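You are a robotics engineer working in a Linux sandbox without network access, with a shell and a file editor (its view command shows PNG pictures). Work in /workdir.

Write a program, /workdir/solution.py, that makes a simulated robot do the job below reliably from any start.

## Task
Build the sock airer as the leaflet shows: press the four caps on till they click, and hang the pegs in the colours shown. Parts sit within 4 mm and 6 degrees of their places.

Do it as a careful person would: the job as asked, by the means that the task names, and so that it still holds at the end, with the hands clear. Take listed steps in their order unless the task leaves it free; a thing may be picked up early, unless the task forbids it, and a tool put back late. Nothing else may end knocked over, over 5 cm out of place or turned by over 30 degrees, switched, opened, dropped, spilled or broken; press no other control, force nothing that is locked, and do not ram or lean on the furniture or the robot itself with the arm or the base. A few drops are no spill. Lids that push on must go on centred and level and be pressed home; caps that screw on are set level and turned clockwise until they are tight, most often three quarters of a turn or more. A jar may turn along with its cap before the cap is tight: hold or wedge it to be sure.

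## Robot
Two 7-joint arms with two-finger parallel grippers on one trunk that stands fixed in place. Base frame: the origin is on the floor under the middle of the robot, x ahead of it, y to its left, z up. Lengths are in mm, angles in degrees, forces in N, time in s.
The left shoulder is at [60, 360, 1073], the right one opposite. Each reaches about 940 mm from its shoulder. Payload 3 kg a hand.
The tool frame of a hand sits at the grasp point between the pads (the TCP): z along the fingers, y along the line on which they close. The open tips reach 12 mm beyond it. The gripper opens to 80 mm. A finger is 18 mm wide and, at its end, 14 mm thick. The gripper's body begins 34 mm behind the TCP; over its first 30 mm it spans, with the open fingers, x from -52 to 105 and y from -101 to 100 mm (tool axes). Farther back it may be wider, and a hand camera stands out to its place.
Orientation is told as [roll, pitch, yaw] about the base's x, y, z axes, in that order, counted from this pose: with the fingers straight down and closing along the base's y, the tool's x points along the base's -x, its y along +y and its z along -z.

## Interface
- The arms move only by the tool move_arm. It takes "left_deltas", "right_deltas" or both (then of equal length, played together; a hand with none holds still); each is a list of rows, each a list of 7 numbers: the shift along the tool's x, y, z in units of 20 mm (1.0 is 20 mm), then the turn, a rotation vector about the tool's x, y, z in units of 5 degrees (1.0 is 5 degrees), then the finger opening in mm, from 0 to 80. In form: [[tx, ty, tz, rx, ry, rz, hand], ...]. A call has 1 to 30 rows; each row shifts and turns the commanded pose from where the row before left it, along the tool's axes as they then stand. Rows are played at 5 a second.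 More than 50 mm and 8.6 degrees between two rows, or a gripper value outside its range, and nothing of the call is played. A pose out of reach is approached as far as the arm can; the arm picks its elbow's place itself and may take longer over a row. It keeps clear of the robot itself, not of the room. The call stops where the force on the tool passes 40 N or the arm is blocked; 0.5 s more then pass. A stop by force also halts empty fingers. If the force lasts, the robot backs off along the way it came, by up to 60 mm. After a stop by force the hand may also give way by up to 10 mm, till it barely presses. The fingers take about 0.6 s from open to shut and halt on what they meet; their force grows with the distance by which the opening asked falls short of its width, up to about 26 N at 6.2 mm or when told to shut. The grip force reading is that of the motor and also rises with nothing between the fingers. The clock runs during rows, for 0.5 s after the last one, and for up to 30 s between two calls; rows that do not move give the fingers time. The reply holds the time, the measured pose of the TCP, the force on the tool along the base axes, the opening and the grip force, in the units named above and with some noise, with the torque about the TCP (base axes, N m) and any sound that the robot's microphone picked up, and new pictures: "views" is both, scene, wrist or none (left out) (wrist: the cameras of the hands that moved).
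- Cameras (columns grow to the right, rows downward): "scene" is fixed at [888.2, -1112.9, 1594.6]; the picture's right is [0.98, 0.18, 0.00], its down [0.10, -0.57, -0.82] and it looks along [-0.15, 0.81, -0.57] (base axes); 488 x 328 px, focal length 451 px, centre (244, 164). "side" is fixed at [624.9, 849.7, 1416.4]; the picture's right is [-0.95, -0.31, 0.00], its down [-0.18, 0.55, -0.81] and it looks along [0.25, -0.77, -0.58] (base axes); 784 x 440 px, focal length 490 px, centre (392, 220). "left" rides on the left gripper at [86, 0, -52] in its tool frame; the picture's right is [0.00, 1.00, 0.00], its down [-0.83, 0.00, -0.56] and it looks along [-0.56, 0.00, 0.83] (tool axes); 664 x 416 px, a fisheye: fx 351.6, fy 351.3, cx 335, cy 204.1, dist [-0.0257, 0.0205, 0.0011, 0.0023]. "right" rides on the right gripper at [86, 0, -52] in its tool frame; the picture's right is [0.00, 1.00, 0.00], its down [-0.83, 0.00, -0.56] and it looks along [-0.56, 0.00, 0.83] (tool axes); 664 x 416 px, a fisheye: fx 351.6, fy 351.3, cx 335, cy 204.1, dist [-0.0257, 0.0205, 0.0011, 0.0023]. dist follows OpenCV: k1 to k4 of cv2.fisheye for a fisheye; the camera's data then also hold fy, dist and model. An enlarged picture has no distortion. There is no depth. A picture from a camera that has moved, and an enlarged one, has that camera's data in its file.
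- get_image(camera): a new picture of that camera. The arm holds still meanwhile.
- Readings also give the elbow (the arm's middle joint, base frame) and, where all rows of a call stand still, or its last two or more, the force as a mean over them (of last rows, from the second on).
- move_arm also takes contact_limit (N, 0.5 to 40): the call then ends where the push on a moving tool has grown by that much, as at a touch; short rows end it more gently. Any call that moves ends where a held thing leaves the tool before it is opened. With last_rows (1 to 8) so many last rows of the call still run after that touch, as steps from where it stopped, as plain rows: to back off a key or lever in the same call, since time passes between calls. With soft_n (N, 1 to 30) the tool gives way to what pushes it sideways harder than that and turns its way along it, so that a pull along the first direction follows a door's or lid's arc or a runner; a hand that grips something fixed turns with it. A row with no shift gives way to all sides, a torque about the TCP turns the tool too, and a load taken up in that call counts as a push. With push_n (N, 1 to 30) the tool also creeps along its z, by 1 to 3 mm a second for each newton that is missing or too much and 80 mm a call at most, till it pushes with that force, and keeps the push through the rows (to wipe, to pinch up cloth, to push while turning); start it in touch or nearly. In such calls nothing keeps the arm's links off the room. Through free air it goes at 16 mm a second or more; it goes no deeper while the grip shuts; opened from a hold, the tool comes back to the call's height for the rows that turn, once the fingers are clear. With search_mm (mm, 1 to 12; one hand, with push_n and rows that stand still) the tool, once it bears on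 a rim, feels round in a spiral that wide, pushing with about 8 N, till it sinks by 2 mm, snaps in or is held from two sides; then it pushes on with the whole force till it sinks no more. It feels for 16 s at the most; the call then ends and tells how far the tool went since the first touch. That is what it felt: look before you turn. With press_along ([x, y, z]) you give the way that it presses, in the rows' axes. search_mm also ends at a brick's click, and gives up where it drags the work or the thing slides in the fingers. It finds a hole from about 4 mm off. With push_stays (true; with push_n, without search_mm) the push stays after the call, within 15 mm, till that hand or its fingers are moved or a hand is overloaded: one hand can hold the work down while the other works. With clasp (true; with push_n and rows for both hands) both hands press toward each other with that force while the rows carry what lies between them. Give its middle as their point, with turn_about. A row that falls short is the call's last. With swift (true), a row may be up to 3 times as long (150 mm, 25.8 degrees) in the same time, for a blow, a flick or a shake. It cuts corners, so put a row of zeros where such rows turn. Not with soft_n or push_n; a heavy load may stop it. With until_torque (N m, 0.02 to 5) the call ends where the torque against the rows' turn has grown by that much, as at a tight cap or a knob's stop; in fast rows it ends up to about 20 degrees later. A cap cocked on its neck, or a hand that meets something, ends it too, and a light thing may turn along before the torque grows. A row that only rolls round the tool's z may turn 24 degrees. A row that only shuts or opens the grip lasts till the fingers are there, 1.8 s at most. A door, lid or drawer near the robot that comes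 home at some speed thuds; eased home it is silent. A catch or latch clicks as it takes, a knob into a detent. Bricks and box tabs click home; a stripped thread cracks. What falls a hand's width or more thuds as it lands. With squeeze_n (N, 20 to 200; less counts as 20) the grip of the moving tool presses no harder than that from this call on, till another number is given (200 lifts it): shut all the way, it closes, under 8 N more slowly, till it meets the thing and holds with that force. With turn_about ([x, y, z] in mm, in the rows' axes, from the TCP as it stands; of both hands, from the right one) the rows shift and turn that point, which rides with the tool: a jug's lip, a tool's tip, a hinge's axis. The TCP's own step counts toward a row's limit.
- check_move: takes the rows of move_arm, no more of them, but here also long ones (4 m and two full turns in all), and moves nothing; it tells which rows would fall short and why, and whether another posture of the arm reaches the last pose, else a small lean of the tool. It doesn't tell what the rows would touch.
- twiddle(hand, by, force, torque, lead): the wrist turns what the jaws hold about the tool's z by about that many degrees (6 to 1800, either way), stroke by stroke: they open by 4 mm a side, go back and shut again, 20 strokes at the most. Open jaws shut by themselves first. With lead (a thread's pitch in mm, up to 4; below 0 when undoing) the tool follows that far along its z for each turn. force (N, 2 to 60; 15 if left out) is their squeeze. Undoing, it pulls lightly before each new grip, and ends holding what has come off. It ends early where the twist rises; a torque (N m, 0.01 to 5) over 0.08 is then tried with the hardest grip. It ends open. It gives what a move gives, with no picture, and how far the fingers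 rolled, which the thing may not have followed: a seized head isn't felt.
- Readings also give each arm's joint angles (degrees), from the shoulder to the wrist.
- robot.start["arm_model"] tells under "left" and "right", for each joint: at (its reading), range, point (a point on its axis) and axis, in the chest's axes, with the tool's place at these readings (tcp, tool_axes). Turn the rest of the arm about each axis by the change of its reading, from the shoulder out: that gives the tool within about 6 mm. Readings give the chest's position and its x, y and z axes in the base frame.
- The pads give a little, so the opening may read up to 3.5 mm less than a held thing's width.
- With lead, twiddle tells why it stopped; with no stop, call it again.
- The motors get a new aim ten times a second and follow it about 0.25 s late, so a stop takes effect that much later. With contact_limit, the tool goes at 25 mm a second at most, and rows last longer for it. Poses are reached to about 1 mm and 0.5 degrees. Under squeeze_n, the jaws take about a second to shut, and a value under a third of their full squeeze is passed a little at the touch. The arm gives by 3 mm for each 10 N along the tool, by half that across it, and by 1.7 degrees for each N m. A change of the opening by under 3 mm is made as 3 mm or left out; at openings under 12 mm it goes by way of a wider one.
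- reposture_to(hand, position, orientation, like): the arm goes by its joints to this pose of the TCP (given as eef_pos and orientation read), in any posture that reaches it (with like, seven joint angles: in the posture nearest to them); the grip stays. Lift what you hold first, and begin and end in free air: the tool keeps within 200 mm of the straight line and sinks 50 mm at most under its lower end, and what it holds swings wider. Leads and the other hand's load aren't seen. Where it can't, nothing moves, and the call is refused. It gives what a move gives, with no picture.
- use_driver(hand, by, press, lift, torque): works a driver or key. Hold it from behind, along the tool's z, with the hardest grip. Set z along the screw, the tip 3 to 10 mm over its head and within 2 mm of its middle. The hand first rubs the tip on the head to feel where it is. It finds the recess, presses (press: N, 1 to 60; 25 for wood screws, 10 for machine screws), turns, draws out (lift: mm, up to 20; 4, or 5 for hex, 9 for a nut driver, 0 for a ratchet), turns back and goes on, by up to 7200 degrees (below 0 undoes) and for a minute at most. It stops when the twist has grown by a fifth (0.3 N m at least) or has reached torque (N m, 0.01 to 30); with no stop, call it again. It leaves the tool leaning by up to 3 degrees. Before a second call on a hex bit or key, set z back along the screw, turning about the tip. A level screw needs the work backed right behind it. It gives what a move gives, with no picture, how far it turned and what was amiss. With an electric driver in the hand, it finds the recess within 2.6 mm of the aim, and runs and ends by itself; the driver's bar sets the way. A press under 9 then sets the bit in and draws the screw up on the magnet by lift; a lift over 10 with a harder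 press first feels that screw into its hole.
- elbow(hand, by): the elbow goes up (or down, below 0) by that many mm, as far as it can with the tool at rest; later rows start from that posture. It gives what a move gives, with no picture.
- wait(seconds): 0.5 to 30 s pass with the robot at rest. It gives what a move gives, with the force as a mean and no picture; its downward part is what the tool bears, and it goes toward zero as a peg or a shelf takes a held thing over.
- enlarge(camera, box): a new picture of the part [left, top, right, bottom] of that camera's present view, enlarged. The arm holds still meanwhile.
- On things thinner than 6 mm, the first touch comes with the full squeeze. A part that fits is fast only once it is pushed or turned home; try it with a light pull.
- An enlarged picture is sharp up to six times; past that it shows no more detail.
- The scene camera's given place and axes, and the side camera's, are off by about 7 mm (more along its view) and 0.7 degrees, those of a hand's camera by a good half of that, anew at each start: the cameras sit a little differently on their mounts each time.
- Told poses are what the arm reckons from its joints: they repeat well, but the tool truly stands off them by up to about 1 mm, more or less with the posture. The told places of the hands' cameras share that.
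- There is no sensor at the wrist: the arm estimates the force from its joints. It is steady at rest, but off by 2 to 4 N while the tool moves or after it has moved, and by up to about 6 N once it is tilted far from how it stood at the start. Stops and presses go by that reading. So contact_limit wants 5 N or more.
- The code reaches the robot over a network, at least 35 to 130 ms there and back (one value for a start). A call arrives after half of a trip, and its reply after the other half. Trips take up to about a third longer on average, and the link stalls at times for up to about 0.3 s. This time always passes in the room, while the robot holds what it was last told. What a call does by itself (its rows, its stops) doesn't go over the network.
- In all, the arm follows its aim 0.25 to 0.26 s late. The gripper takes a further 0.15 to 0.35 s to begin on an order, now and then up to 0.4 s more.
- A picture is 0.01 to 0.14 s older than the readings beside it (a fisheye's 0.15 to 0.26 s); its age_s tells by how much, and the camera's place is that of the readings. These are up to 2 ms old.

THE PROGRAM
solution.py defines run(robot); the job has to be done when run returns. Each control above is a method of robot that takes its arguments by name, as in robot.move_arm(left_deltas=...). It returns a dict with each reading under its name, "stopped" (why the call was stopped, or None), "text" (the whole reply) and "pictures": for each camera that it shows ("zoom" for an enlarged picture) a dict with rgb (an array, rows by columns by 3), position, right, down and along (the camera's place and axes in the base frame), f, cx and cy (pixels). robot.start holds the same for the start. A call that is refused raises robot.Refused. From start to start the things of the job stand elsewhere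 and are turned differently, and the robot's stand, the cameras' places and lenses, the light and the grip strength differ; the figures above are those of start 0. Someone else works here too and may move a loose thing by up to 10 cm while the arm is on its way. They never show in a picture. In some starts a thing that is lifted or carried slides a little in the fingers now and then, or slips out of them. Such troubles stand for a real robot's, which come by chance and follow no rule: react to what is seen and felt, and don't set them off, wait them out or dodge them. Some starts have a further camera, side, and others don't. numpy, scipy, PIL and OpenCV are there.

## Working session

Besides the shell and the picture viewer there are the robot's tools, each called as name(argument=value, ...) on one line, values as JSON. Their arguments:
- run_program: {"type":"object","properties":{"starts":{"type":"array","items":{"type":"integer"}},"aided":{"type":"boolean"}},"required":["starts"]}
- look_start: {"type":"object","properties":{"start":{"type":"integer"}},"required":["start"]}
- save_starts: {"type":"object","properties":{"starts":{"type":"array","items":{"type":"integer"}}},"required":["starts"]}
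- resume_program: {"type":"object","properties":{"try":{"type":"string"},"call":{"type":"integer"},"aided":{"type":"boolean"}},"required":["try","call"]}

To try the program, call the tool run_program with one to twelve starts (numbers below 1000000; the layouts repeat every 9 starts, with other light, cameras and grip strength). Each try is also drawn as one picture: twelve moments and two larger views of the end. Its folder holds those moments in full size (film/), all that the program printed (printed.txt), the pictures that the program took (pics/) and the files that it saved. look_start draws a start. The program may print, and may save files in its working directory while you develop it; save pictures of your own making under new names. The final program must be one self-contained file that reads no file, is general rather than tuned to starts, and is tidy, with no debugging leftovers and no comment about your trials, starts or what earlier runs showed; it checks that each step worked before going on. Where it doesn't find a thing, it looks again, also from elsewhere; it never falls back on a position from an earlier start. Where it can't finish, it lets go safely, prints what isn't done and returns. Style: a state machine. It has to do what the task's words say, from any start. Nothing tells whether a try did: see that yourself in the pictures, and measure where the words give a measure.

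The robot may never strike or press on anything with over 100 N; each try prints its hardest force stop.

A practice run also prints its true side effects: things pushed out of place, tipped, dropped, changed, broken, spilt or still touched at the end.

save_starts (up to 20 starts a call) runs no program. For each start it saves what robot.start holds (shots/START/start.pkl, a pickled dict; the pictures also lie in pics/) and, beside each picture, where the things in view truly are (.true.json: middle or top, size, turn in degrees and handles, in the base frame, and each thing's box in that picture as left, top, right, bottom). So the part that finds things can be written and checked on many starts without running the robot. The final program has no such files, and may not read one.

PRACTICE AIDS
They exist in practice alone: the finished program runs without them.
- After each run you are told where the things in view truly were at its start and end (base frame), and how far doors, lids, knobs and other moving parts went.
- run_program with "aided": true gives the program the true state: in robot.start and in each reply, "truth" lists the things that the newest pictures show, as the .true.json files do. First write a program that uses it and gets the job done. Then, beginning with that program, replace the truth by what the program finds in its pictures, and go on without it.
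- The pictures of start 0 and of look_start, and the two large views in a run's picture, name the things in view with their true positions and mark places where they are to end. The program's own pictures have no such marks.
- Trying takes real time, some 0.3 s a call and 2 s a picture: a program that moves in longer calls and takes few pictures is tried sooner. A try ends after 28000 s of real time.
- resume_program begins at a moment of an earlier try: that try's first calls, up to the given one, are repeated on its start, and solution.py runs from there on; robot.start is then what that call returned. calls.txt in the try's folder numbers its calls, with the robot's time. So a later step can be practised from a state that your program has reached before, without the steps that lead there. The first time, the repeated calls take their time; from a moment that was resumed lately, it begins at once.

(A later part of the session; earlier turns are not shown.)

```bash
cd /workdir; cat src/i_builder.py | head -420
```

```text
# --------------------------------------------------------------------------
# The state machine
# --------------------------------------------------------------------------

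LOOKOUTS = ((630, 310, 1030, 15), (660, 180, 1060, -15))
ASIDE = ((0, 0), (40, -150), (40, 150), (90, 40))
SEATED = {"leg": (2, 2, 0.5, 1.5, 1.5, 1), "rail": (3, 3, 1, 0.1, 1, 1.5), "bar": (3, 3, 1, 0.1, 1, 1.5),
          "cap": (1.5, 1.5, 3, 1, 1, 0.01), "peg": (1.5, 1.5, 3, 2, 2, 0.01)}
PLAY = {"leg": (4, 4, 0.01, 1, 1, 1), "rail": (4, 4, 0.01, 0.01, 0.01, 2), "bar": (4, 4, 0.01, 0.01, 0.01, 2)}
HOPS = (0, 2.5, -2.5, 5, -5)      # tries at a seat, along the line of sight, where the camera is least sure
MOST_VIEWS = 11
MOST_SETBACKS = 8        # in a row, with no part fitted in between
MOST_DETOURS = 16        # likewise: moves of parts or of the base that fit nothing


class State(Enum):
    LOOK_ROUND = auto()
    READ_LEAFLET = auto()
    TAKE_STOCK = auto()
    LOOK_CLOSER = auto()
    CHOOSE = auto()
    BRING_HOME = auto()
    MOVE_BASE = auto()
    RETRIEVE = auto()
    MAKE_ROOM = auto()
    FISH = auto()
    SIGHT_SEAT = auto()
    REACH = auto()
    GRASP = auto()
    LAY_DOWN = auto()
    ALIGN = auto()
    INSERT = auto()
    PRESS = auto()
    RELEASE = auto()
    VERIFY = auto()
    TAMP = auto()
    RECOVER = auto()
    GIVE_UP = auto()
    INSPECT = auto()
    FINISH = auto()
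    DONE = auto()


class Builder:
    """Each state is the method of the same name, which gives the next state."""

    def __init__(self, robot):
        self.robot = robot
        self.arms = [Arm(robot, "right"), Arm(robot, "left")]
        self.scene = Scene()
        self.planner, self.hauler = Planner(self.scene, self.arms), Hauler(self.scene, self.arms)
        self.views, self.stale = [], True
        self.transfer = self.haul = self.stray = self.failed = None
        self.setbacks = self.detours = self.searches = self.tries = 0

    def run(self, state=State.LOOK_ROUND):
        while state is not State.DONE:
            try:
                state = getattr(self, state.name.lower())()
            except (Trouble, self.robot.Refused) as trouble:
                print(f"Setback in {state.name}: {trouble}")
                self.setbacks, self.failed = self.setbacks + 1, state
                state = State.RECOVER if self.setbacks < MOST_SETBACKS else State.GIVE_UP

    def travel(self, arm, target, opening=None):
        for other in self.arms:
            if other is not arm:
                self.park(other)
        arm.go(*self.planner.route(arm, target), rest=2, opening=opening)

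    def park(self, arm):
        if not arm.parked:
            arm.go(*self.planner.route(arm, arm.parking))

    def go_to_lookout(self, arm, lookout, opening):
        (x, y, z, lean), (dx, dy) = lookout, ASIDE[self.searches % len(ASIDE)]
        self.travel(arm, pose_of((x + dx, arm.side * (y + dy), z), hand_axes(0, lean)), opening)

    # ---- finding out how things stand

    def look_round(self):
        self.views = self.views if self.searches else []
        for arm in self.arms:
            self.go_to_lookout(arm, LOOKOUTS[0], 80)
            if not arm.calibrated:
                arm.calibrate()
            down = arm.look()
            arm.table_tone = down.table_tone = commonest_tone(down)
            self.go_to_lookout(arm, LOOKOUTS[1], 80)
            self.views += [down, arm.look()]
        return State.TAKE_STOCK if self.scene.jobs else State.READ_LEAFLET

    def read_leaflet(self):
        for arm, view in zip(self.arms[::-1], self.views[::-2]):
            for window in plan_windows(view):
                self.go_to_lookout(arm, LOOKOUTS[1], 80)
                colours = read_plan(arm.enlarge(window))
                if colours:
                    print("Pegs from left to right:", colours)
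                    self.scene.jobs = leaflet_jobs(colours)
                    return State.TAKE_STOCK
        self.searches += 1
        raise Trouble("the leaflet's plan is not to be seen")

    def take_stock(self):
        self.searches += 1
        self.views = self.views[-MOST_VIEWS:]
        missing = self.scene.take_stock(self.views)
        if missing:
            print("Not seen yet:", ", ".join(f"{colour} {kind}" for kind, colour in missing))
        has_clue = self.scene.clue is not None
        if self.searches == 1 and (has_clue or missing and self.scene.fitted):
            return State.LOOK_CLOSER
        if missing and self.searches < len(ASIDE) and not any(part.askew for part in self.scene.loose):
            return State.LOOK_CLOSER if has_clue and self.searches % 2 else State.LOOK_ROUND
        self.stale, self.searches = False, 0
        return State.CHOOSE

    def look_closer(self):
        """Looks from three sides at where a missing part seems to be, or else into the tray."""
        point = self.scene.base.centre if self.scene.clue is None else self.scene.clue
        for yaws in ((60, 90, 120), (-30, 0, 30), (-60, -90, -120)):
            self.views.append(self.look_at(point, 230, self.arms, None, yaws))
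        return State.TAKE_STOCK

    def choose(self):
        if self.stale:
            return State.LOOK_ROUND
        scene, planner, job = self.scene, self.planner, self.scene.next_job
        if job is None:
            return State.INSPECT
        self.detours += 1
        if self.detours > MOST_DETOURS + self.setbacks:
            return State.GIVE_UP
        if job.part:
            return self.tamp_again(job)
        astray = self.hauler.way_home()
        if not scene.fitted:
            if astray:
                return State.BRING_HOME
            self.transfer = planner.laying_aside(planner.caps_shut_in())
            if self.transfer:
                return State.REACH
        parts = [part for part in scene.parts_for(job) if not part.askew]
        fallen = [part for part in scene.loose if part.askew and (self.setbacks < 3 or part.is_like(job) and not parts)]
        if fallen:
            self.stray = max(fallen, key=lambda part: part.centre[2])
            return State.RETRIEVE
        if not parts:
            self.setbacks += 2       # each search for it has been thorough
            raise Trouble(f"there is no part for the {job.name}")
        with scene.airer_at(SITE if astray else scene.base.pose):
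            self.transfer = planner.direct(job, parts) or planner.relay(job, parts)
        if not self.transfer:
            self.stray = parts[self.setbacks % len(parts)]
            return State.RETRIEVE
        if astray:
            return State.BRING_HOME
        return State.SIGHT_SEAT if self.transfer.job and job.kind in ("leg", "rail", "bar") else State.REACH

    # ---- moving the base

    def bring_home(self):
        way = self.hauler.way_home()
        in_the_way = self.hauler.parts_in(way)
        if not in_the_way:
            return self.haul_toward(way[0])
        self.transfer, self.stray = self.planner.laying_aside(in_the_way, self.hauler.sweep(way)), in_the_way[0]
        return State.REACH if self.transfer else State.RETRIEVE

    def haul_toward(self, site):
        self.haul = self.hauler.haul(site)
        if not self.haul:
            raise Trouble("no hand can move the base")
        return State.MOVE_BASE

    def find_base(self, view, reach, pivot=None):
        base = self.scene.base
        fit = fit_shape([(view, base.shape)], base.colour, base.pose, FLAT, reach, pivot=pivot,
                        blockers=self.scene.boxes(base))
        if not fit.good(0.45):
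            raise Trouble("the base is not where it was")
        self.scene.move_base(fit.pose)

    def move_base(self):
        haul, base, bare = self.haul, self.scene.base, not self.scene.fitted
        arm = haul.arm
        self.travel(arm, raised(base.pose @ haul.clear, 80), haul.opening)
        if bare:
            self.find_base(arm.look(), 7)
        arm.go(raised(base.pose @ haul.clear, 25))
        if arm.feel(base.pose @ haul.clear)["stopped"]:
            raise Trouble("the fingers met something over the base")
        if haul.shuts:
            arm.grip(0)
        way = [slid(base.pose, haul.site, share) @ haul.bearing for share in np.linspace(0, 1, 31)]
        stopped = arm.follow(way, step=10, turning=4)["stopped"]
        reached = arm.pose @ inverse(haul.bearing)
        self.scene.move_base(flat_pose(*reached[:2, 3], TABLE, heading(reached[:3, 0])))
        if haul.shuts:
            arm.grip(haul.opening)
        arm.go(base.pose @ haul.clear, raised(base.pose @ haul.clear, 80), step=16, rest=2)
        if stopped:
            raise Trouble("the base does not slide")
        if not bare:
            return State.LOOK_ROUND
        self.find_base(arm.look(), 16)
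        return State.CHOOSE

    # ---- getting at a part that has fallen on something, or lies out of reach

    def retrieve(self):
        keep_out = self.hauler.sweep(self.hauler.way_home())
        self.transfer = self.planner.laying_aside([self.stray], keep_out)
        if self.transfer:
            return State.REACH
        catch = Angler(self.scene, self.stray).catch(self.arms)
        self.transfer = catch and catch.landing(self.planner, keep_out)
        return State.FISH if self.transfer else State.MAKE_ROOM

    def make_room(self):
        """Takes off a peg that hangs in the hand's way, or moves the airer."""
        scene, part = self.scene, self.stray
        catch = scene.rides(part) and scene.hung_pegs and Angler(scene, part, scene.hung_pegs).catch(self.arms)
        if catch:
            scene.unhang(min(scene.hung_pegs, key=catch.room_from))
            return State.CHOOSE
        way = way_to_free(part, self.hauler) or self.hauler.way_home()
        if not way:
            raise Trouble(f"no hand can fetch the {part.colour} {part.kind}")
        return self.haul_toward(way[0])

    def fish(self):
        transfer = self.transfer
        arm, part, way_out = transfer.arm, transfer.part, transfer.way_out
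        self.travel(arm, way_out[-1], transfer.first_opening)
        if arm.thread(way_out[::-1], 10):
            arm.grip(0)
            if 7 < arm.opening < part.shape.width + 8:
                self.take_hold()
            else:
                arm.grip(transfer.first_opening)
        if not any(arm.thread(way_out, limit) for limit in (10, 20, 30)):
            raise Trouble(f"the {arm.name} hand is hemmed in")
        if not arm.load:
            raise Trouble(f"the fingers missed the {part.kind}")
        part.askew = True
        return State.LAY_DOWN

    # ---- fetching a part

    def find_fitted(self, job, view, pivot):
        """Sees where a part that is already on really stands, round that point."""
        part = job.part
        fit = fit_shape([(view, part.shape)], part.colour, part.pose, PLAY[part.kind], 6, pivot=pivot,
                        blockers=self.scene.boxes(part))
        if not fit.good(0.45):
            raise Trouble(f"the {job.name} is not where it was")
        part.pose = fit.pose

    def look_at(self, point, distance, arms, part, yaws=range(0, 360, 30)):
        arm, tool = self.planner.viewpoint(point, distance, arms, self.scene.boxes(part), yaws)
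        self.travel(arm, tool)
        return arm.look()

    def sight_seat(self):
        """A leg or slat in the hand spoils the view of its seat, so that is looked at first."""
        job, arms = self.transfer.job, [self.transfer.arm]
        if job.kind == "leg":
            mouth = place(self.scene.goal(job), SINK["leg"] * UP)
            self.find_base(self.look_at(mouth, 150, arms, self.scene.base), 6, mouth)
        for support in job.on:
            pin = self.scene.pin(job, support.part)
            self.find_fitted(support, self.look_at(pin, 150, arms, support.part), pin)
        return State.REACH

    def reach(self):
        transfer, scene = self.transfer, self.scene
        arm, part = transfer.arm, transfer.part
        self.travel(arm, transfer.pick @ BACKED_OFF, transfer.first_opening)
        view = arm.look()
        fit = refit_closely(part, view, scene.boxes(part))
        if not fit.good(0.5 if self.setbacks or part.askew else 0.7):
            raise Trouble(f"the {part.kind} is not where it was")
        shift, angle = apart(part.pose, fit.pose)
        part.pose = fit.pose
        if shift > 12 or angle > 15:
            return State.CHOOSE
        fingers = place(transfer.pick, finger_balls(transfer.first_opening)[:, :3])
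        for other in scene.loose:
            if other is not part and Boxes(other.boxes).distance(fingers).min() < 10:
                fit = refit(other, view, 4, scene.boxes(other))
                other.pose = fit.pose if fit.good(0.7, 60) else other.pose
        transfer.first_opening = self.planner.roomiest_opening(transfer)
        return State.GRASP

    def grasp(self):
        transfer = self.transfer
        arm, part = transfer.arm, transfer.part
        for aside in (0, 1.3, -1.3):
            pick = transfer.pick @ pose_of(aside * Y)
            arm.go(pick @ pose_of(-25 * UP), step=14, rest=2, opening=transfer.first_opening)
            arm.settle(pick @ pose_of(-25 * UP))
            stopped = arm.feel(pick)["stopped"]
            if not stopped:
                arm.settle(pick)
                break
            if "blocked" in stopped:
                raise Trouble(f"the {arm.name} arm met something on its way to the {part.kind}")
            if part.askew and apart(arm.pose, pick)[0] < 4:
                break
        else:
            raise Trouble(f"the fingers met something beside the {part.kind}")
        arm.grip(0)
        if not arm.holds(transfer.grasp.width or part.shape.width):
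            raise Trouble(f"the fingers missed the {part.kind}")
        self.take_hold(aside)
        arm.go(raised(arm.pose, self.planner.lift_for(part) or LIFT[part.kind]), step=14)
        self.tries = 0
        return State.ALIGN if transfer.job else State.LAY_DOWN

    def take_hold(self, aside=0.0):
        transfer = self.transfer
        arm, part = transfer.arm, transfer.part
        transfer.origin = part.pose = part.pose @ transfer.first_twist
        arm.load, arm.hold, arm.span = part, pose_of(aside * Y) @ inverse(arm.pose) @ part.pose, arm.opening

    def lay_down(self):
        transfer = self.transfer
        arm, part = transfer.arm, transfer.part
        down = transfer.spot @ transfer.last_twist @ inverse(arm.hold)
        self.travel(arm, raised(down, LIFT[part.kind]))
        arm.feel(raised(down, -0.5))
        arrived = apart(arm.pose, down)[0] < 3
        self.let_go(arm, transfer.last_opening)
        may_roll = part.kind in ("cap", "peg") and transfer.spot[2, 2] < 0.9
        self.stale |= part.askew or may_roll or not arrived
        part.pose, part.askew = transfer.spot, False
        return State.CHOOSE

    def let_go(self, arm, opening):
        arm.load = None
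        arm.grip(opening)
        arm.go(arm.pose @ BACKED_OFF, step=14, rest=2)

    # ---- fitting it

    def seat_pose(self, height=0.0):
        """The tool's pose with the held part that high above its seat."""
        transfer = self.transfer
        return raised(self.scene.goal(transfer.job) @ transfer.last_twist @ inverse(transfer.arm.hold), height)

    def find_support(self, view):
        job, base = self.transfer.job, self.scene.base
        seat = self.scene.goal(job)[:3, 3]
        if job.kind == "leg":
            # This view is too flat to tell how far off the socket is, so it counts sideways only.
            before, side = base.pose, self.transfer.arm.pose[:3, 1]
            self.find_base(view, 6, seat)
            self.scene.move_base(shifted(before, side * (side @ (self.scene.goal(job)[:3, 3] - seat))))
        elif job.kind in ("cap", "peg"):
            self.find_fitted(job.on[0], view, np.r_[seat[:2], job.on[0].part.centre[2]])

    def align(self):
        arm, part = self.transfer.arm, self.transfer.part
        hover = SINK[part.kind] + HOVER
        self.travel(arm, self.seat_pose(hover))
        for _ in range(3):
            view = arm.look()
            arm.find_load(view, self.scene.boxes(part))
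            self.find_support(view)
            shift, angle = apart(arm.pose, self.seat_pose(hover))
            if shift < 2.5 and angle < 2:
                return State.INSERT
            arm.go(self.seat_pose(hover), step=8, rest=2)
        raise Trouble(f"the {part.kind} cannot be lined up")

    def insert(self):
        arm, part = self.transfer.arm, self.transfer.part
        seat = shifted(self.seat_pose(), HOPS[self.tries] * np.cross(arm.pose[:3, 1], UP))
        mouth = raised(seat, SINK[part.kind] + 5)
        arm.clicked = False
        arm.go(mouth, step=8)
        arm.settle(mouth)
        for limit in (12, 12, 16):
            arm.feel(raised(seat, -1), limit, step=3)
            short = arm.pose[2, 3] - seat[2, 3]
            if short < (6 if part.kind == "cap" else 2.5):
                return State.PRESS if part.kind == "cap" else State.RELEASE
            seat[:2, 3] = arm.pose[:2, 3]       # a chamfer may have led the part aside
        self.tries += 1
        arm.go(raised(seat, SINK[part.kind] + HOVER), step=8, rest=2)
        if self.tries == len(HOPS):
            raise Trouble(f"the {part.kind} does not go in")
        return State.ALIGN

    def press(self):
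        self.transfer.arm.press((13, 22))
        return State.RELEASE

    def release(self):
        transfer = self.transfer
        self.scene.forget(transfer.part)
        transfer.job.part, transfer.job.clicked = transfer.part, transfer.arm.clicked
        transfer.part.pose = self.scene.goal(transfer.job)
        self.let_go(transfer.arm, transfer.last_opening)
        return State.VERIFY

    def is_seated(self, job, view):
        part, goal = job.part, self.scene.goal(job)
        fit = fit_shape([(view, part.shape)], part.colour, goal, SEATED[part.kind], 5, goal[:3, :3],
                        blockers=self.scene.boxes(part))
        offset = (fit.pose - goal)[:3, 3] * (1, 1, 0.6)      # heights are less well seen from above
        return fit.good(0.45, 12) and np.linalg.norm(offset) < 5 and apart(fit.pose, goal)[1] < 4

    def confirm(self, job, view):
        """Checks that the job's part is in its place: in this view or, in doubt, from above."""
        part = job.part
```

```bash
cd /workdir; sed -n 420,540p src/i_builder.py; cat src/hi_fishing.py
```

```text
        part = job.part
        if not self.is_seated(job, view):
            top = place(part.pose, part.shape.corners[:, 2].max() * UP)
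            if not self.is_seated(job, self.look_at(top, max(130, part.shape.corners[:, 0].max() * 1.5), self.arms, part)):
                job.part, job.done = None, False
                raise Trouble(f"the {job.name} is not in its place")

    def verify(self):
        job, arm = self.transfer.job, self.transfer.arm
        self.confirm(job, arm.look())
        if job.kind == "cap" and not job.clicked:
            return State.TAMP
        job.done, self.setbacks, self.detours = True, 0, 0
        print("Fitted the", job.name)
        return State.CHOOSE

    def tamp(self):
        """Presses on a cap with the tips of the shut fingers."""
        arm, job, cap = self.transfer.arm, self.transfer.job, self.transfer.part
        arm.clicked = False
        if apart(arm.pose, self.seat_pose() @ BACKED_OFF)[0] > 10:
            self.travel(arm, self.seat_pose() @ BACKED_OFF)
        axes = arm.pose[:3, :3]
        edge = (FINGER_HALF * np.clip(-axes[2, 0] / 0.05, -1, 1), 0, TIP)
        touch = pose_of(place(cap.pose, CAP_HEIGHT * UP), axes) @ pose_of(np.negative(edge))
        arm.grip(0)
        arm.go(raised(touch, 10), step=10)
        arm.settle(raised(touch, 8))
        arm.press((20, 30))
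        arm.go(raised(touch, 10), step=10)
        arm.go(self.seat_pose() @ BACKED_OFF, step=14, rest=4, opening=self.transfer.last_opening)
        job.clicked |= arm.clicked
        if not job.clicked:
            job.part = None
            raise Trouble("the cap does not click")
        return State.VERIFY

    def tamp_again(self, job):
        self.transfer = self.planner.direct(job, [job.part])
        if not self.transfer:
            raise Trouble(f"no hand can get at the {job.name}")
        self.transfer.arm.hold = inverse(self.transfer.grasp.pose)
        return State.TAMP

    # ---- setbacks, and the end

    def recover(self):
        transfer = self.transfer
        if transfer and transfer.arm.load:
            arm = transfer.arm
            if not arm.still_holds():
                if transfer.job and apart(arm.pose, self.seat_pose())[0] < SINK[transfer.job.kind] + HOVER + 10:
                    return State.RELEASE
            elif self.failed is not State.LAY_DOWN:
                self.stale = True
                transfer.job, transfer.spot = None, transfer.origin
                transfer.last_twist, transfer.last_opening = np.eye(4), transfer.first_opening
                return State.LAY_DOWN
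        self.stale = True
        for arm in self.arms:
            self.get_clear(arm)
        if transfer:
            self.scene.forget(transfer.part)
        self.transfer = None
        return State.CHOOSE

    def get_clear(self, arm):
        """Sets down what the hand still holds, and draws it back from whatever it is close to."""
        if arm.load and arm.still_holds():
            arm.follow([raised(arm.pose, TABLE - arm.load.skin[:, 2].min())], contact_limit=6, step=5)
        arm.load = None
        if arm.asked == 0:
            arm.grip(arm.opening + 12)
        if hand_room(arm.pose, arm.opening, Boxes(self.scene.boxes())) < 10:
            arm.follow([arm.pose @ BACKED_OFF], step=14)

    def give_up(self):
        """The other caps and pegs can still go on if one of them cannot; all else ends the job."""
        job = self.scene.next_job
        if not job or job.kind not in ("cap", "peg"):
            return State.FINISH
        print("Giving up on the", job.name)
        job.given_up, self.setbacks, self.detours = True, 0, 0
        return State.RECOVER

    def inspect(self):
        """Looks the finished airer over, and closely at any part that seems amiss."""
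        scene = self.scene
        if any(arm.popped for arm in self.arms):
            print("A cap may have come loose.")
            for arm in self.arms:
                arm.popped = False
            for job in scene.jobs:
                job.done &= job.kind != "cap"
            return State.CHOOSE
        arm, tool = self.planner.viewpoint(place(scene.base.pose, 200 * UP), 230, self.arms, [], (0, 180))
        self.travel(arm, tool, 80)
        view = arm.look()
        for job in scene.jobs:
            if job.done and job.kind in ("cap", "peg"):
                self.confirm(job, view)
        return State.FINISH

    def finish(self):
        for step, arm in itertools.product((self.get_clear, self.park), self.arms):
            try:
                step(arm)
            except (Trouble, self.robot.Refused) as trouble:
                print("While clearing the hands:", trouble)
        undone = [job.name for job in self.scene.jobs if not job.done] if self.scene.jobs else ["whole airer"]
        print("Not done: " + ", ".join(undone) if undone else "The airer is built.")
        return State.DONE


def run(robot):
    Builder(robot).run()


# --------------------------------------------------------------------------
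# Fishing a part out of a tight place
# --------------------------------------------------------------------------

PALM = pose_of(-70 * UP)
JAW_OPENINGS = (44, 80)


@dataclass
class Pinches:
    """Tool poses from which the shutting jaws would gather up a part, and its poses once they have."""
    opening: float
    tools: np.ndarray
    gathered: np.ndarray
    costs: np.ndarray

    def only(self, which):
        return Pinches(self.opening, self.tools[which], self.gathered[which], self.costs[which])


@dataclass
class Catch:
    """An arm, one pinch on a part, and the way from it out to free air."""
    arm: Arm
    part: Part
    pinch: Pinches
    way_out: list

    def room_from(self, other):
        return hand_room(np.array(self.way_out), self.pinch.opening, Boxes(other.boxes)).min()

    def landing(self, planner, keep_out):
        """The transfer that lays the part down: level if the pinch allows it, else as it is held."""
        part, tool, gathered = self.part, self.pinch.tools[0], self.pinch.gathered[0]
        first = Holds([Grasp(inverse(gathered) @ tool, 0)], inverse(part.pose) @ gathered[None, None], np.zeros((1, 1)),
                      self.arm.joints[None, None], np.full((1, 1), self.pinch.opening), part.shape.width)
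        lowest = np.vstack([place(gathered, part.shape.corners), place(tool, finger_balls(0)[:, :3]) - 4 * UP])[:, 2].min()
        as_held = shifted(gathered, -np.r_[place(gathered, part.shape.centre)[:2], lowest])
        obstacles = Boxes(planner.scene.boxes(part) + keep_out + AIRER_BULK)
        onward = planner.onward(planner.scene.job_for(part))
        for resting in (LAID_DOWN[part.kind][0], as_held):
            transfer = planner.by_way_of(self.arm, part, first, resting, obstacles, onward)
            if transfer:
                return replace(transfer, way_out=self.way_out)
        return None


def poses_of(positions, axes):
    poses = np.tile(np.eye(4), (len(positions), 1, 1))
    poses[:, :3, :3], poses[:, :3, 3] = axes, positions
    return poses


def random_pinches(part, opening, chance, count=4000):
    """The jaws may shut askew, off centre and high on the part, at a cost."""
    is_cap = part.kind == "cap"
    pose = pose_of(part.centre - CAP_HEIGHT / 2 * UP) if is_cap else part.pose @ twists(part.kind, part.pose)[0]
    spots = chance.choice(part.shape.centre[None] if is_cap else part.shape.core[2:-1], count)
    radii = np.where(is_cap | (part.kind == "peg") & (spots[:, 2] > PEG_NECK), 10, 6)
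    skews, asides, shallows = chance.uniform((-1, -1, 0), 1, (count, 3)).T * [[55], [opening / 2 - 12], [1]]
    leans, points = chance.uniform(-28, 58, count), place(pose, spots)
    in_line = chance.uniform(0, 360, count) if is_cap else heading(pose[:3, part.shape.axis]) + chance.choice((0, 180), count)
    axes = Rotation.from_euler("ZY", np.c_[in_line, leans], degrees=True).as_matrix() @ FINGERS_DOWN
    offsets = np.outer(tip_reach(leans) - radii * (1 - shallows ** 2), UP) - axes[:, :, 2] * (6, 6, 0)
    turns = Rotation.from_rotvec(np.outer(skews, UP), degrees=True).as_matrix()
    pushes = poses_of(points + asides[:, None] * (turns @ axes)[:, :, 1], turns) @ poses_of(-points, np.eye(3))
    costs = np.abs(skews) / 25 * (not is_cap) + np.abs(asides) / 12 + 3 * shallows ** 2
    return Pinches(opening, pushes @ poses_of(points + offsets, axes), pushes @ pose, costs)


class Angler:
    """Finds pinches on a part, and ways to them, among all that stands there but the ignored parts."""

    def __init__(self, scene, part, ignored=()):
        self.part, self.middle = part, scene.base.centre
        self.obstacles, self.others = Boxes(scene.boxes(*ignored)), Boxes(scene.boxes(part, *ignored))
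        self.leeway = 2 - min(ball_room(part.skin, 0, self.others), 0)       # the part touches what it lies on
        self.chance = np.random.default_rng()

    def pinches(self, opening):
        pinches = random_pinches(self.part, opening, self.chance)
        pinches = pinches.only(self.room(pinches.tools, opening, self.held(pinches)) > 0.8)
        for jaws in map(finger_balls, np.linspace(10, opening, 4)[:-1]):
            pinches = pinches.only(ball_room(spread(pinches.tools, jaws[:, :3]), jaws[:, 3], self.others) > 0.5)
        return pinches

    def held(self, pinches):
        """The part's skin, in the tool's frame."""
        return spread(inverse(pinches.tools) @ pinches.gathered, self.part.shape.skin)

    def room(self, tools, opening, held):
        return np.minimum(hand_room(tools, opening, self.obstacles),
                          ball_room(spread(tools, held), -self.leeway, self.others))

    def reaches(self, arm, tools, guess=None):
        """Which of these poses the arm can take, and its postures there."""
        if not len(tools):
            return np.zeros(0, bool), np.zeros((0, 7))
        postures, margins = arm.kinematics.solve(tools, guess, 16 if guess is None else 4)
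        return (margins > 0) & (arm_room(arm, postures, self.obstacles) > 0), postures

    def prospects(self, arms):
        """Each arm's pinches at each opening, with its postures and a measure of their worth; the best first."""
        found = []
        for pinches in map(self.pinches, JAW_OPENINGS):
            pinches = pinches.only(slice(300))
            for arm in arms:
                reached, postures = self.reaches(arm, pinches.tools)
                if reached.any():
                    found.append((np.exp(-pinches.costs[reached]).sum(), arm, pinches.only(reached), postures[reached]))
        return sorted(found, key=lambda item: -item[0])

    def catch(self, arms):
        for _, arm, pinches, postures in self.prospects(arms):
            root, way = self.wriggle(arm, pinches, postures)
            if way:
                pinch = pinches.only([root])
                return Catch(arm, self.part, pinch, self.smoothed(way, pinch))
        return None

    def wriggle(self, arm, pinches, postures, rounds=90, brood=300):
        """Grows a tree of small steps from the pinches till one gets to where the hand can rise freely."""
        chance, opening, held = self.chance, pinches.opening, self.held(pinches)
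        poses, roots, parents = pinches.tools, np.arange(len(held)), np.full(len(held), -1)
        rooms = self.room(poses, opening, held)
        for _ in range(rounds):
            palms = (poses @ PALM)[:, :3, 3]
            _, cells, crowds = np.unique(np.c_[palms // 15, poses[:, :2, 1] // 0.12], axis=0,
                                         return_inverse=True, return_counts=True)
            outward = np.linalg.norm((palms - self.middle)[:, :2], axis=1)
            odds = np.exp(outward / 25 + np.minimum(rooms, 8) / 4 - pinches.costs[roots]) / crowds[cells.ravel()] ** 2
            picked = chance.choice(len(poses), brood, p=odds / odds.sum())
            turns = Rotation.from_rotvec(chance.uniform(-2.5, 2.5, (brood, 3)), degrees=True).as_matrix()
            steps = poses_of(chance.uniform(-8, 8, (brood, 3)) * chance.choice((0.4, 1), (brood, 1)), turns)
            new = poses[picked] @ PALM @ steps @ inverse(PALM)
            new_rooms = self.room(new, opening, held[roots[picked]])
            keep = np.flatnonzero(new_rooms > np.minimum(rooms[picked], 3))
            reached, new_postures = self.reaches(arm, new[keep], postures[picked[keep]])
            keep = keep[reached]
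            free = len(poses) + np.flatnonzero(new_rooms[keep] > 15)
            poses, postures = np.vstack([poses, new[keep]]), np.vstack([postures, new_postures[reached]])
            rooms, roots, parents = np.r_[rooms, new_rooms[keep]], np.r_[roots, roots[picked[keep]]], np.r_[parents, picked[keep]]
            for rise in range(20, 260, 20):
                free = free[self.room(raised(poses[free], rise), opening, held[roots[free]]) > 15]
            if len(free):
                chain = [min(free, key=lambda k: pinches.costs[roots[k]])]
                while parents[chain[0]] >= 0:
                    chain.insert(0, parents[chain[0]])
                return chain[0], list(poses[chain])
        return None, None

    def smoothed(self, way, pinch):
        for _, k in itertools.product(range(8), range(1, len(way) - 1)):
            middle = between(way[k - 1], way[k + 1], 0.5)
            before, after = self.room(np.array([way[k], middle]), pinch.opening, self.held(pinch))
            way[k] = middle if after >= min(before, 6) else way[k]
        return way


def way_to_free(part, hauler):
    """The airer's way to the place where the part is best fetched, or None."""
    scene, arms, choices = hauler.scene, hauler.arms, []
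    ignored = scene.hung_pegs if scene.rides(part) else []
    for cost, way in hauler.ways_aside():
        with scene.airer_at(way[-1]):
            prospects = Angler(scene, part, ignored).prospects(arms)
        if prospects:
            choices.append((cost - min(np.log(prospects[0][0]), 3), way))
    ways = (way for _, way in sorted(choices, key=lambda choice: choice[0]) if hauler.can_go_and_return(way))
    for way in itertools.islice(ways, 5):
        with scene.airer_at(way[-1]):
            if Angler(scene, part, ignored).catch(arms):
                return way
    return None
```

```bash
cd /workdir; cat src/e_arm.py src/g_scene.py
```

```text
# --------------------------------------------------------------------------
# Driving an arm
# --------------------------------------------------------------------------

ROW_SHIFT, ROW_TURN, MOST_ROWS = 42.0, 8.0, 30
IN_HAND = (4, 0.4, 4, 0.7, 6, 0.7)      # the freedom of a held part, in the tool's axes
SLIDES = sorted(grid((0, -6, 6), (0, 6), (0, -8, 8, -18, 18)), key=np.linalg.norm)


def between(start, end, share):
    change = Rotation.from_matrix(start[:3, :3].T @ end[:3, :3]).as_rotvec()
    return pose_of(start[:3, 3] + share * (end[:3, 3] - start[:3, 3]),
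                   start[:3, :3] @ Rotation.from_rotvec(share * change).as_matrix())


def paced(path, step, turning=ROW_TURN):
    """Cuts a path into rows of at most that step, which start and end gently."""
    spans = [max(shift / step, angle / turning, 1e-6) for shift, angle in map(apart, path, path[1:])]
    run = np.r_[0, np.cumsum(spans)]
    speeds = np.ones(max(1, int(np.ceil(run[-1]))))
    if step > 15:
        speeds = np.r_[0.5, speeds[1:], 0.6, 0.25]
    poses = []
    for at in np.cumsum(speeds) / speeds.sum() * run[-1]:
        k = min(np.searchsorted(run, at), len(spans)) - 1
        poses.append(between(path[k], path[k + 1], (at - run[k]) / spans[k]))
    return poses


def picture_pose(picture):
    axes = np.c_[picture["right"], picture["down"], picture["along"]]
    return pose_of(picture["position"], Rotation.from_matrix(axes).as_matrix())


class Arm:
    """One arm with its hand and the camera on it."""

    def __init__(self, robot, name):
        self.robot, self.name, self.side = robot, name, 1 if name == "left" else -1
        chest = pose_of(robot.start["chest position"], np.array(robot.start["chest axes"]).T)
        self.kinematics = Kinematics(robot.start["arm_model"][name], chest, -self.side)
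        self.clicked = self.popped = False
        self.read(robot.start)
        self.asked = self.opening
        picture = robot.start["pictures"].get(name) or self.snap()
        self.mount = inverse(self.pose) @ picture_pose(picture)         # the camera, as told
        self.mount_error, self.calibrated = np.eye(4), False
        self.table_tone = np.zeros(3)
        self.load, self.hold, self.span = None, None, 0.0               # a held part, its place and width in the hand

    @property
    def parking(self):
        return pose_of((430, self.side * 480, 1080), hand_axes(0))

    @property
    def parked(self):
        return apart(self.pose, self.parking)[0] < 30

    def read(self, reply):
        name = self.name
        axes = Rotation.from_euler("xyz", reply[name + "_orientation"], degrees=True).as_matrix()
        self.pose = pose_of(reply[name + "_eef_pos"], axes @ FINGERS_DOWN)
        self.joints = np.array(reply[name + "_joint angles"], float)
        self.opening = reply[name + "_grip_width"]
        heard = str(reply.get("heard"))
        self.clicked |= "click" in heard or "snap" in heard
        self.popped |= "pop" in heard
        return reply

    def follow(self, path, step=ROW_SHIFT, rest=0, opening=None, turning=ROW_TURN, **options):
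        """Plays a path from the present pose, then sets the fingers and rests; gives the last reply."""
        poses = [self.pose] + paced([self.pose] + list(path), step, turning)
        rows = []
        for before, after in zip(poses, poses[1:]):
            change = inverse(before) @ after
            turning = Rotation.from_matrix(change[:3, :3]).as_rotvec(degrees=True)
            rows.append([*change[:3, 3] / 20, *turning / 5, self.still_row()[6]])
        self.asked = self.asked if opening is None else opening
        return self.play(rows + [self.still_row()] * rest, **options)

    def still_row(self):
        return [0.0] * 6 + [float(np.clip(self.asked, 0, 80))]

    def play(self, rows, **options):
        for chunk in np.array_split(np.array(rows), -(-len(rows) // MOST_ROWS)):
            reply = self.read(self.robot.move_arm(**{self.name + "_deltas": chunk.tolist()}, **options))
            if reply["stopped"]:
                break
        if self.load:
            self.load.pose = self.pose @ self.hold
        return reply

    def go(self, *path, step=ROW_SHIFT, rest=0, opening=None):
        """A move through free air, which has to arrive."""
        stopped = self.follow(path, step, rest, opening)["stopped"]
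        self.check_load()
        shift, angle = apart(self.pose, path[-1])
        if stopped or shift > 20 or angle > 5:
            raise Trouble(f"the {self.name} arm did not arrive: {stopped or 'out of reach'}")

    def settle(self, pose, tolerance=0.5):
        for _ in range(3):
            shift, angle = apart(self.pose, pose)
            if shift < tolerance and angle < tolerance:
                break
            self.go(pose, step=10)

    def feel(self, pose, limit=8.0, step=5.0):
        """Moves slowly till there or till something pushes back; gives the reply."""
        reply = self.follow([pose], step, contact_limit=limit)
        self.check_load()
        return reply

    def thread(self, way, limit):
        """Feels along a winding way, on from its nearest pose; tells whether it got to the end."""
        nearest = np.argmin([np.dot(apart(self.pose, pose), (1, 3)) for pose in way])
        self.follow(way[nearest:], step=5, turning=2, contact_limit=limit)
        return apart(self.pose, way[-1])[0] < 4

    def press(self, limits):
        """Presses straight down, harder each time, till something clicks."""
        for limit in limits:
            if not self.clicked:
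                self.feel(raised(self.pose, -40), limit, step=1.5)

    def grip(self, opening, rest=1):
        self.asked = opening
        return self.play([self.still_row()] * rest)

    def holds(self, width):
        return width - 4.5 < self.opening < width + 1.5

    def still_holds(self):
        return self.opening > 0.4 * self.span

    def check_load(self):
        if self.load and not self.still_holds():
            raise Trouble(f"the {self.load.kind} has slipped from the {self.name} hand")

    def snap(self):
        return self.robot.get_image(camera=self.name)["pictures"][self.name]

    def view_of(self, picture):
        told = pose_of(place(self.pose, self.mount[:3, 3]), picture_pose(picture)[:3, :3])
        camera = self.pose @ self.mount_error @ inverse(self.pose) @ told
        return View(picture, camera, self.table_tone, placed_boxes(self.pose, hand_boxes(self.opening)))

    def look(self):
        view = self.view_of(self.snap())
        self.check_load()
        return view

    def enlarge(self, corners):
        reply = self.robot.enlarge(camera=self.name, box=[int(v) for v in corners])
        return self.view_of(reply["pictures"]["zoom"])

    def calibrate(self):
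        """Finds how the camera really sits, from pictures of the fingers at two openings."""
        sights = []
        for opening in (30, 80):
            self.grip(opening, rest=3)
            sights.append((View(self.snap(), self.mount, np.zeros(3)), finger_shape(self.opening)))
        frame, eye = self.mount[:3, :3], self.mount[:3, 3]
        fits = [fit_shape(sights, None, pose_of(frame @ guess), (2.5, 2.5, 4, 0.25, 0.25, 0.25), 3, frame, eye)
                for guess in grid((0, -3, 3), (0, -3, 3), (0, -5, 5))]
        best = max(fits, key=lambda fit: fit.support)
        self.calibrated = best.good(0.6)
        if self.calibrated:
            self.mount_error = inverse(best.pose)

    def find_load(self, view, blockers):
        """Sees how the held part really sits between the fingers; small slides are the likelier."""
        load, found = self.load, []
        for dx, dz, swing in SLIDES:
            guess = self.pose @ pose_of((dx, 0, dz), turn(Y, swing)) @ self.hold
            fit = fit_shape([(view, load.shape)], load.colour, guess, IN_HAND, 4, self.pose[:3, :3], self.pose[:3, 3],
                            blockers)
            shift, angle = apart(fit.pose @ inverse(self.hold), self.pose)
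            found.append((fit.support * fit.good(0) - min(0.03 * shift + 0.015 * angle, 0.2), fit))
            if found[-1][0] > 0.8:
                break
        _, best = max(found, key=lambda item: item[0])
        if not best.good(0.45):
            raise Trouble(f"the {load.kind} sits badly in the {self.name} hand")
        load.pose, self.hold = best.pose, inverse(self.pose) @ best.pose


# --------------------------------------------------------------------------
# What is known about the table, and the leaflet's steps
# --------------------------------------------------------------------------

SURE, LIKELY = 0.7, 0.52     # the marks at which a part is taken at once, and at which it is taken at all


@dataclass(eq=False)
class Job:
    """One part to be fitted."""
    name: str
    kind: str
    colour: str
    seat: np.ndarray     # where the part belongs, in the base's frame
    on: tuple = ()       # the jobs whose parts carry this one
    part: Part = None    # the part, once it is on
    clicked: bool = False
    done: bool = False
    given_up: bool = False


def leaflet_jobs(peg_colours):
    """The leaflet's steps in order; peg_colours gives each bar's colours from left to right."""
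    level = TRAY_FLOOR + LEG_SHOULDER
    legs = {(row, side): Job(f"{row} {side} leg", "leg", "white", pose_of((x, y, TRAY_FLOOR)))
            for side, y in SIDES.items() for row, x in ROWS.items()}
    rails = {side: Job(f"{side} rail", "rail", "grey", pose_of((0, y, level + SLAT / 2)),
                       (legs["far", side], legs["near", side])) for side, y in SIDES.items()}
    bars = {row: Job(f"{row} bar", "bar", "wood", flat_pose(x, 0, level + 1.5 * SLAT, 90),
                     (rails["left"], rails["right"])) for row, x in ROWS.items()}
    caps = [Job(f"{row} {side} cap", "cap", "teal", pose_of((x, SIDES[side], level + 2 * SLAT)), (bars[row],))
            for row, x in ROWS.items() for side in ("left", "right")]
    pegs = [Job(f"{colour} peg {k + 1} of the {row} bar", "peg", colour,
                pose_of((x, y, level + 2 * SLAT - PEG_NECK)), (bars[row],))
            for row, x in ROWS.items() for k, (y, colour) in enumerate(zip(PEG_HOLES, peg_colours[row]))]
    return [*legs.values(), *rails.values(), *bars.values(), *caps, *pegs]


class Scene:
    def __init__(self):
        self.base = None
        self.loose, self.jobs = [], []
        self.block, self.backdrop = [], []
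        self.clue = None                      # where a missing part seems to be
        self.ground = np.zeros(MAP_SIZE)      # how far each cell is from the table's edge or the leaflet

    @property
    def next_job(self):
        return next((job for job in self.jobs if not (job.done or job.given_up)), None)

    @property
    def fitted(self):
        return [job.part for job in self.jobs if job.part]

    @property
    def airer(self):
        return [self.base] + self.fitted if self.base else []

    def boxes(self, *without):
        """All that stands on the table."""
        parts = [part for part in self.airer + self.loose if part not in without]
        return self.block + self.backdrop + [item for part in parts for item in part.boxes]

    def parts_for(self, job):
        return [part for part in self.loose if part.is_like(job)]

    def job_for(self, part):
        return next(job for job in self.jobs if part.is_like(job) and not job.part)

    @property
    def hung_pegs(self):
        return [part for part in self.fitted if part.kind == "peg"]

    def unhang(self, peg):
        """Counts a hung peg among the fallen parts, so that it is laid aside."""
        job = next(job for job in self.jobs if job.part is peg)
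        job.part, job.done, peg.askew = None, False, True
        self.loose.append(peg)

    def move_base(self, pose):
        change = pose @ inverse(self.base.pose)
        for part in self.airer + list(filter(self.rides, self.loose)):
            part.pose = change @ part.pose

    @contextmanager
    def airer_at(self, site):
        """Supposes for a moment that the airer stands there."""
        before = [(part, part.pose) for part in self.airer + self.loose]
        self.move_base(site)
        try:
            yield
        finally:
            for part, pose in before:
                part.pose = pose

    def goal(self, job):
        """Where the job's part has to go, as its supports stand."""
        pose = self.base.pose @ job.seat
        if not job.on or not all(support.part for support in job.on):
            return pose
        if len(job.on) == 1:
            bar = job.on[0].part.pose
            level = flat_pose(*bar[:2, 3], self.goal(job.on[0])[2, 3], heading(bar[:3, 0]))
            return level @ inverse(job.on[0].seat) @ job.seat
        pins = np.array([self.pin(job, support.part) for support in job.on])
        return flat_pose(*pins.mean(0)[:2], pose[2, 3], heading(pins[0] - pins[1]))

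    def pin(self, job, part):
        """Where the pin for a slat stands on this leg, or in this rail."""
        if part.kind == "leg":
            return place(part.pose, (LEG_LENGTH - 15) * UP)
        holes = place(part.pose, grid((SOCKET_X, -SOCKET_X), (0,), (SLAT / 2,)))
        return min(holes, key=lambda hole: np.linalg.norm(hole - place(self.base.pose, job.seat[:3, 3])))

    def find_base(self, views):
        table = TableMap(views, [item for part in self.fitted for item in part.boxes])
        found = table.find("base", "teal", 0, np.eye(4))
        if self.base:
            again = Part("base", "teal", self.base.pose)
            found.append((again, table.examine(again)))
        base, mark = max(found, key=lambda item: item[1], default=(None, 0))
        if mark < 0.4:
            raise Trouble("the base is not to be seen")
        yaw, before = heading(base.pose[:3, 0]), heading(self.base.pose[:3, 0]) if self.fitted else 0
        base.pose = flat_pose(*base.pose[:3, 3], before + wrapped(yaw - before, 180))
        self.base = self.base or base
        self.move_base(base.pose)

    def take_stock(self, views):
        """Finds the base and the loose parts anew; gives the kinds of those that are missing."""
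        self.find_base(views)
        table = TableMap(views, [item for part in self.airer for item in part.boxes])
        known, self.loose, self.clue = self.loose, [], None
        found = [item for (kind, colour), count in self.missing().items()
                 for item in table.find(kind, colour, count, RESTING[kind][0])]
        for part, mark in sorted(found, key=lambda item: -item[1]):
            if mark > SURE and self.missing()[part.kind, part.colour] and self.has_room_for(part):
                self.loose.append(part)
        self.locate_block()
        self.backdrop = []
        self.ground, self.backdrop = TableMap(views, [(pose, half + 3) for pose, half in self.boxes()]).ground()
        self.loose = [part for part in self.loose if self.is_on_table(part)]
        for kind, colour in self.missing().elements():
            found += [item for resting in RESTING[kind][1:] for item in table.find(kind, colour, 0, resting)]
            self.seek(table, Part(kind, colour, np.eye(4), askew=True), [part for part, mark in found if mark > 0.45], known)
        self.locate_block()
        return list(self.missing().elements())

    def missing(self):
        wanted = Counter((job.kind, job.colour) for job in self.jobs if not (job.part or job.given_up))
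        return wanted - Counter((part.kind, part.colour) for part in self.loose)

    def is_on_table(self, part):
        return self.ground[cells_of(part.centre)] > 0

    def has_room_for(self, part):
        return all(overlap(part, other) < (0.3 if part.askew or other.askew else 0.05) for other in self.loose + self.airer)

    def is_in_tray(self, part):
        return np.all(np.abs(place(inverse(self.base.pose), part.core)[:, :2]) < TRAY_HALF, axis=1).any()

    def rides(self, part):
        return part.askew and self.is_in_tray(part)

    def could_rest(self, part):
        if part.askew:
            plausible = part.off_level > 5 or self.is_in_tray(part)
        else:
            plausible = part.in_block or Boxes(self.block).distance(part.centre) > 0
        return plausible and self.has_room_for(part) and self.is_on_table(part)

    def seek(self, table, wanted, doubtful, known):
        """Looks for a part that is not plainly in view: it may have fallen on something, or be hidden."""
        alike = [part for part in self.loose + self.airer
                 if part.colour == wanted.colour or {part.colour, wanted.colour} == {"white", "grey"}]
        points = table.cloud(wanted.colour, self.backdrop + [(pose, half + 3) for part in alike for pose, half in part.boxes])
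        known = [part for part in known if part.is_like(wanted) and self.has_room_for(part) and not table.is_gone(part)]
        guesses = [replace(part) for part in doubtful + known if part.is_like(wanted)
                   and all(overlap(part, other) < 0.6 for other in self.loose)]
        poses = table.free_guesses(wanted.kind, points) + [part.pose for part in guesses if not part.askew]
        marked = [(part, table.examine_in_space(part)) for part in guesses + [replace(wanted, pose=pose) for pose in poses]]
        marked = [(part, mark - 0.05 * part.askew) for part, mark in marked if self.could_rest(part)]
        part, _ = max(marked + [(part, LIKELY) for part in known + [None]], key=lambda item: item[1])
        if part:
            self.loose.append(part)
        if part and part.askew:
            self.clue = part.centre
        elif not part and len(points) >= 5:
            self.clue = np.median(points, axis=0)

    def forget(self, part):
        self.loose = [other for other in self.loose if other is not part]

    def locate_block(self):
        pegs = [part for part in self.loose if part.in_block]
        feet = np.array([peg.pose[:3, 3] for peg in pegs])
        if pegs and Boxes(self.block).distance(feet).max() > 0:
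            self.block = block_round(pegs)
```

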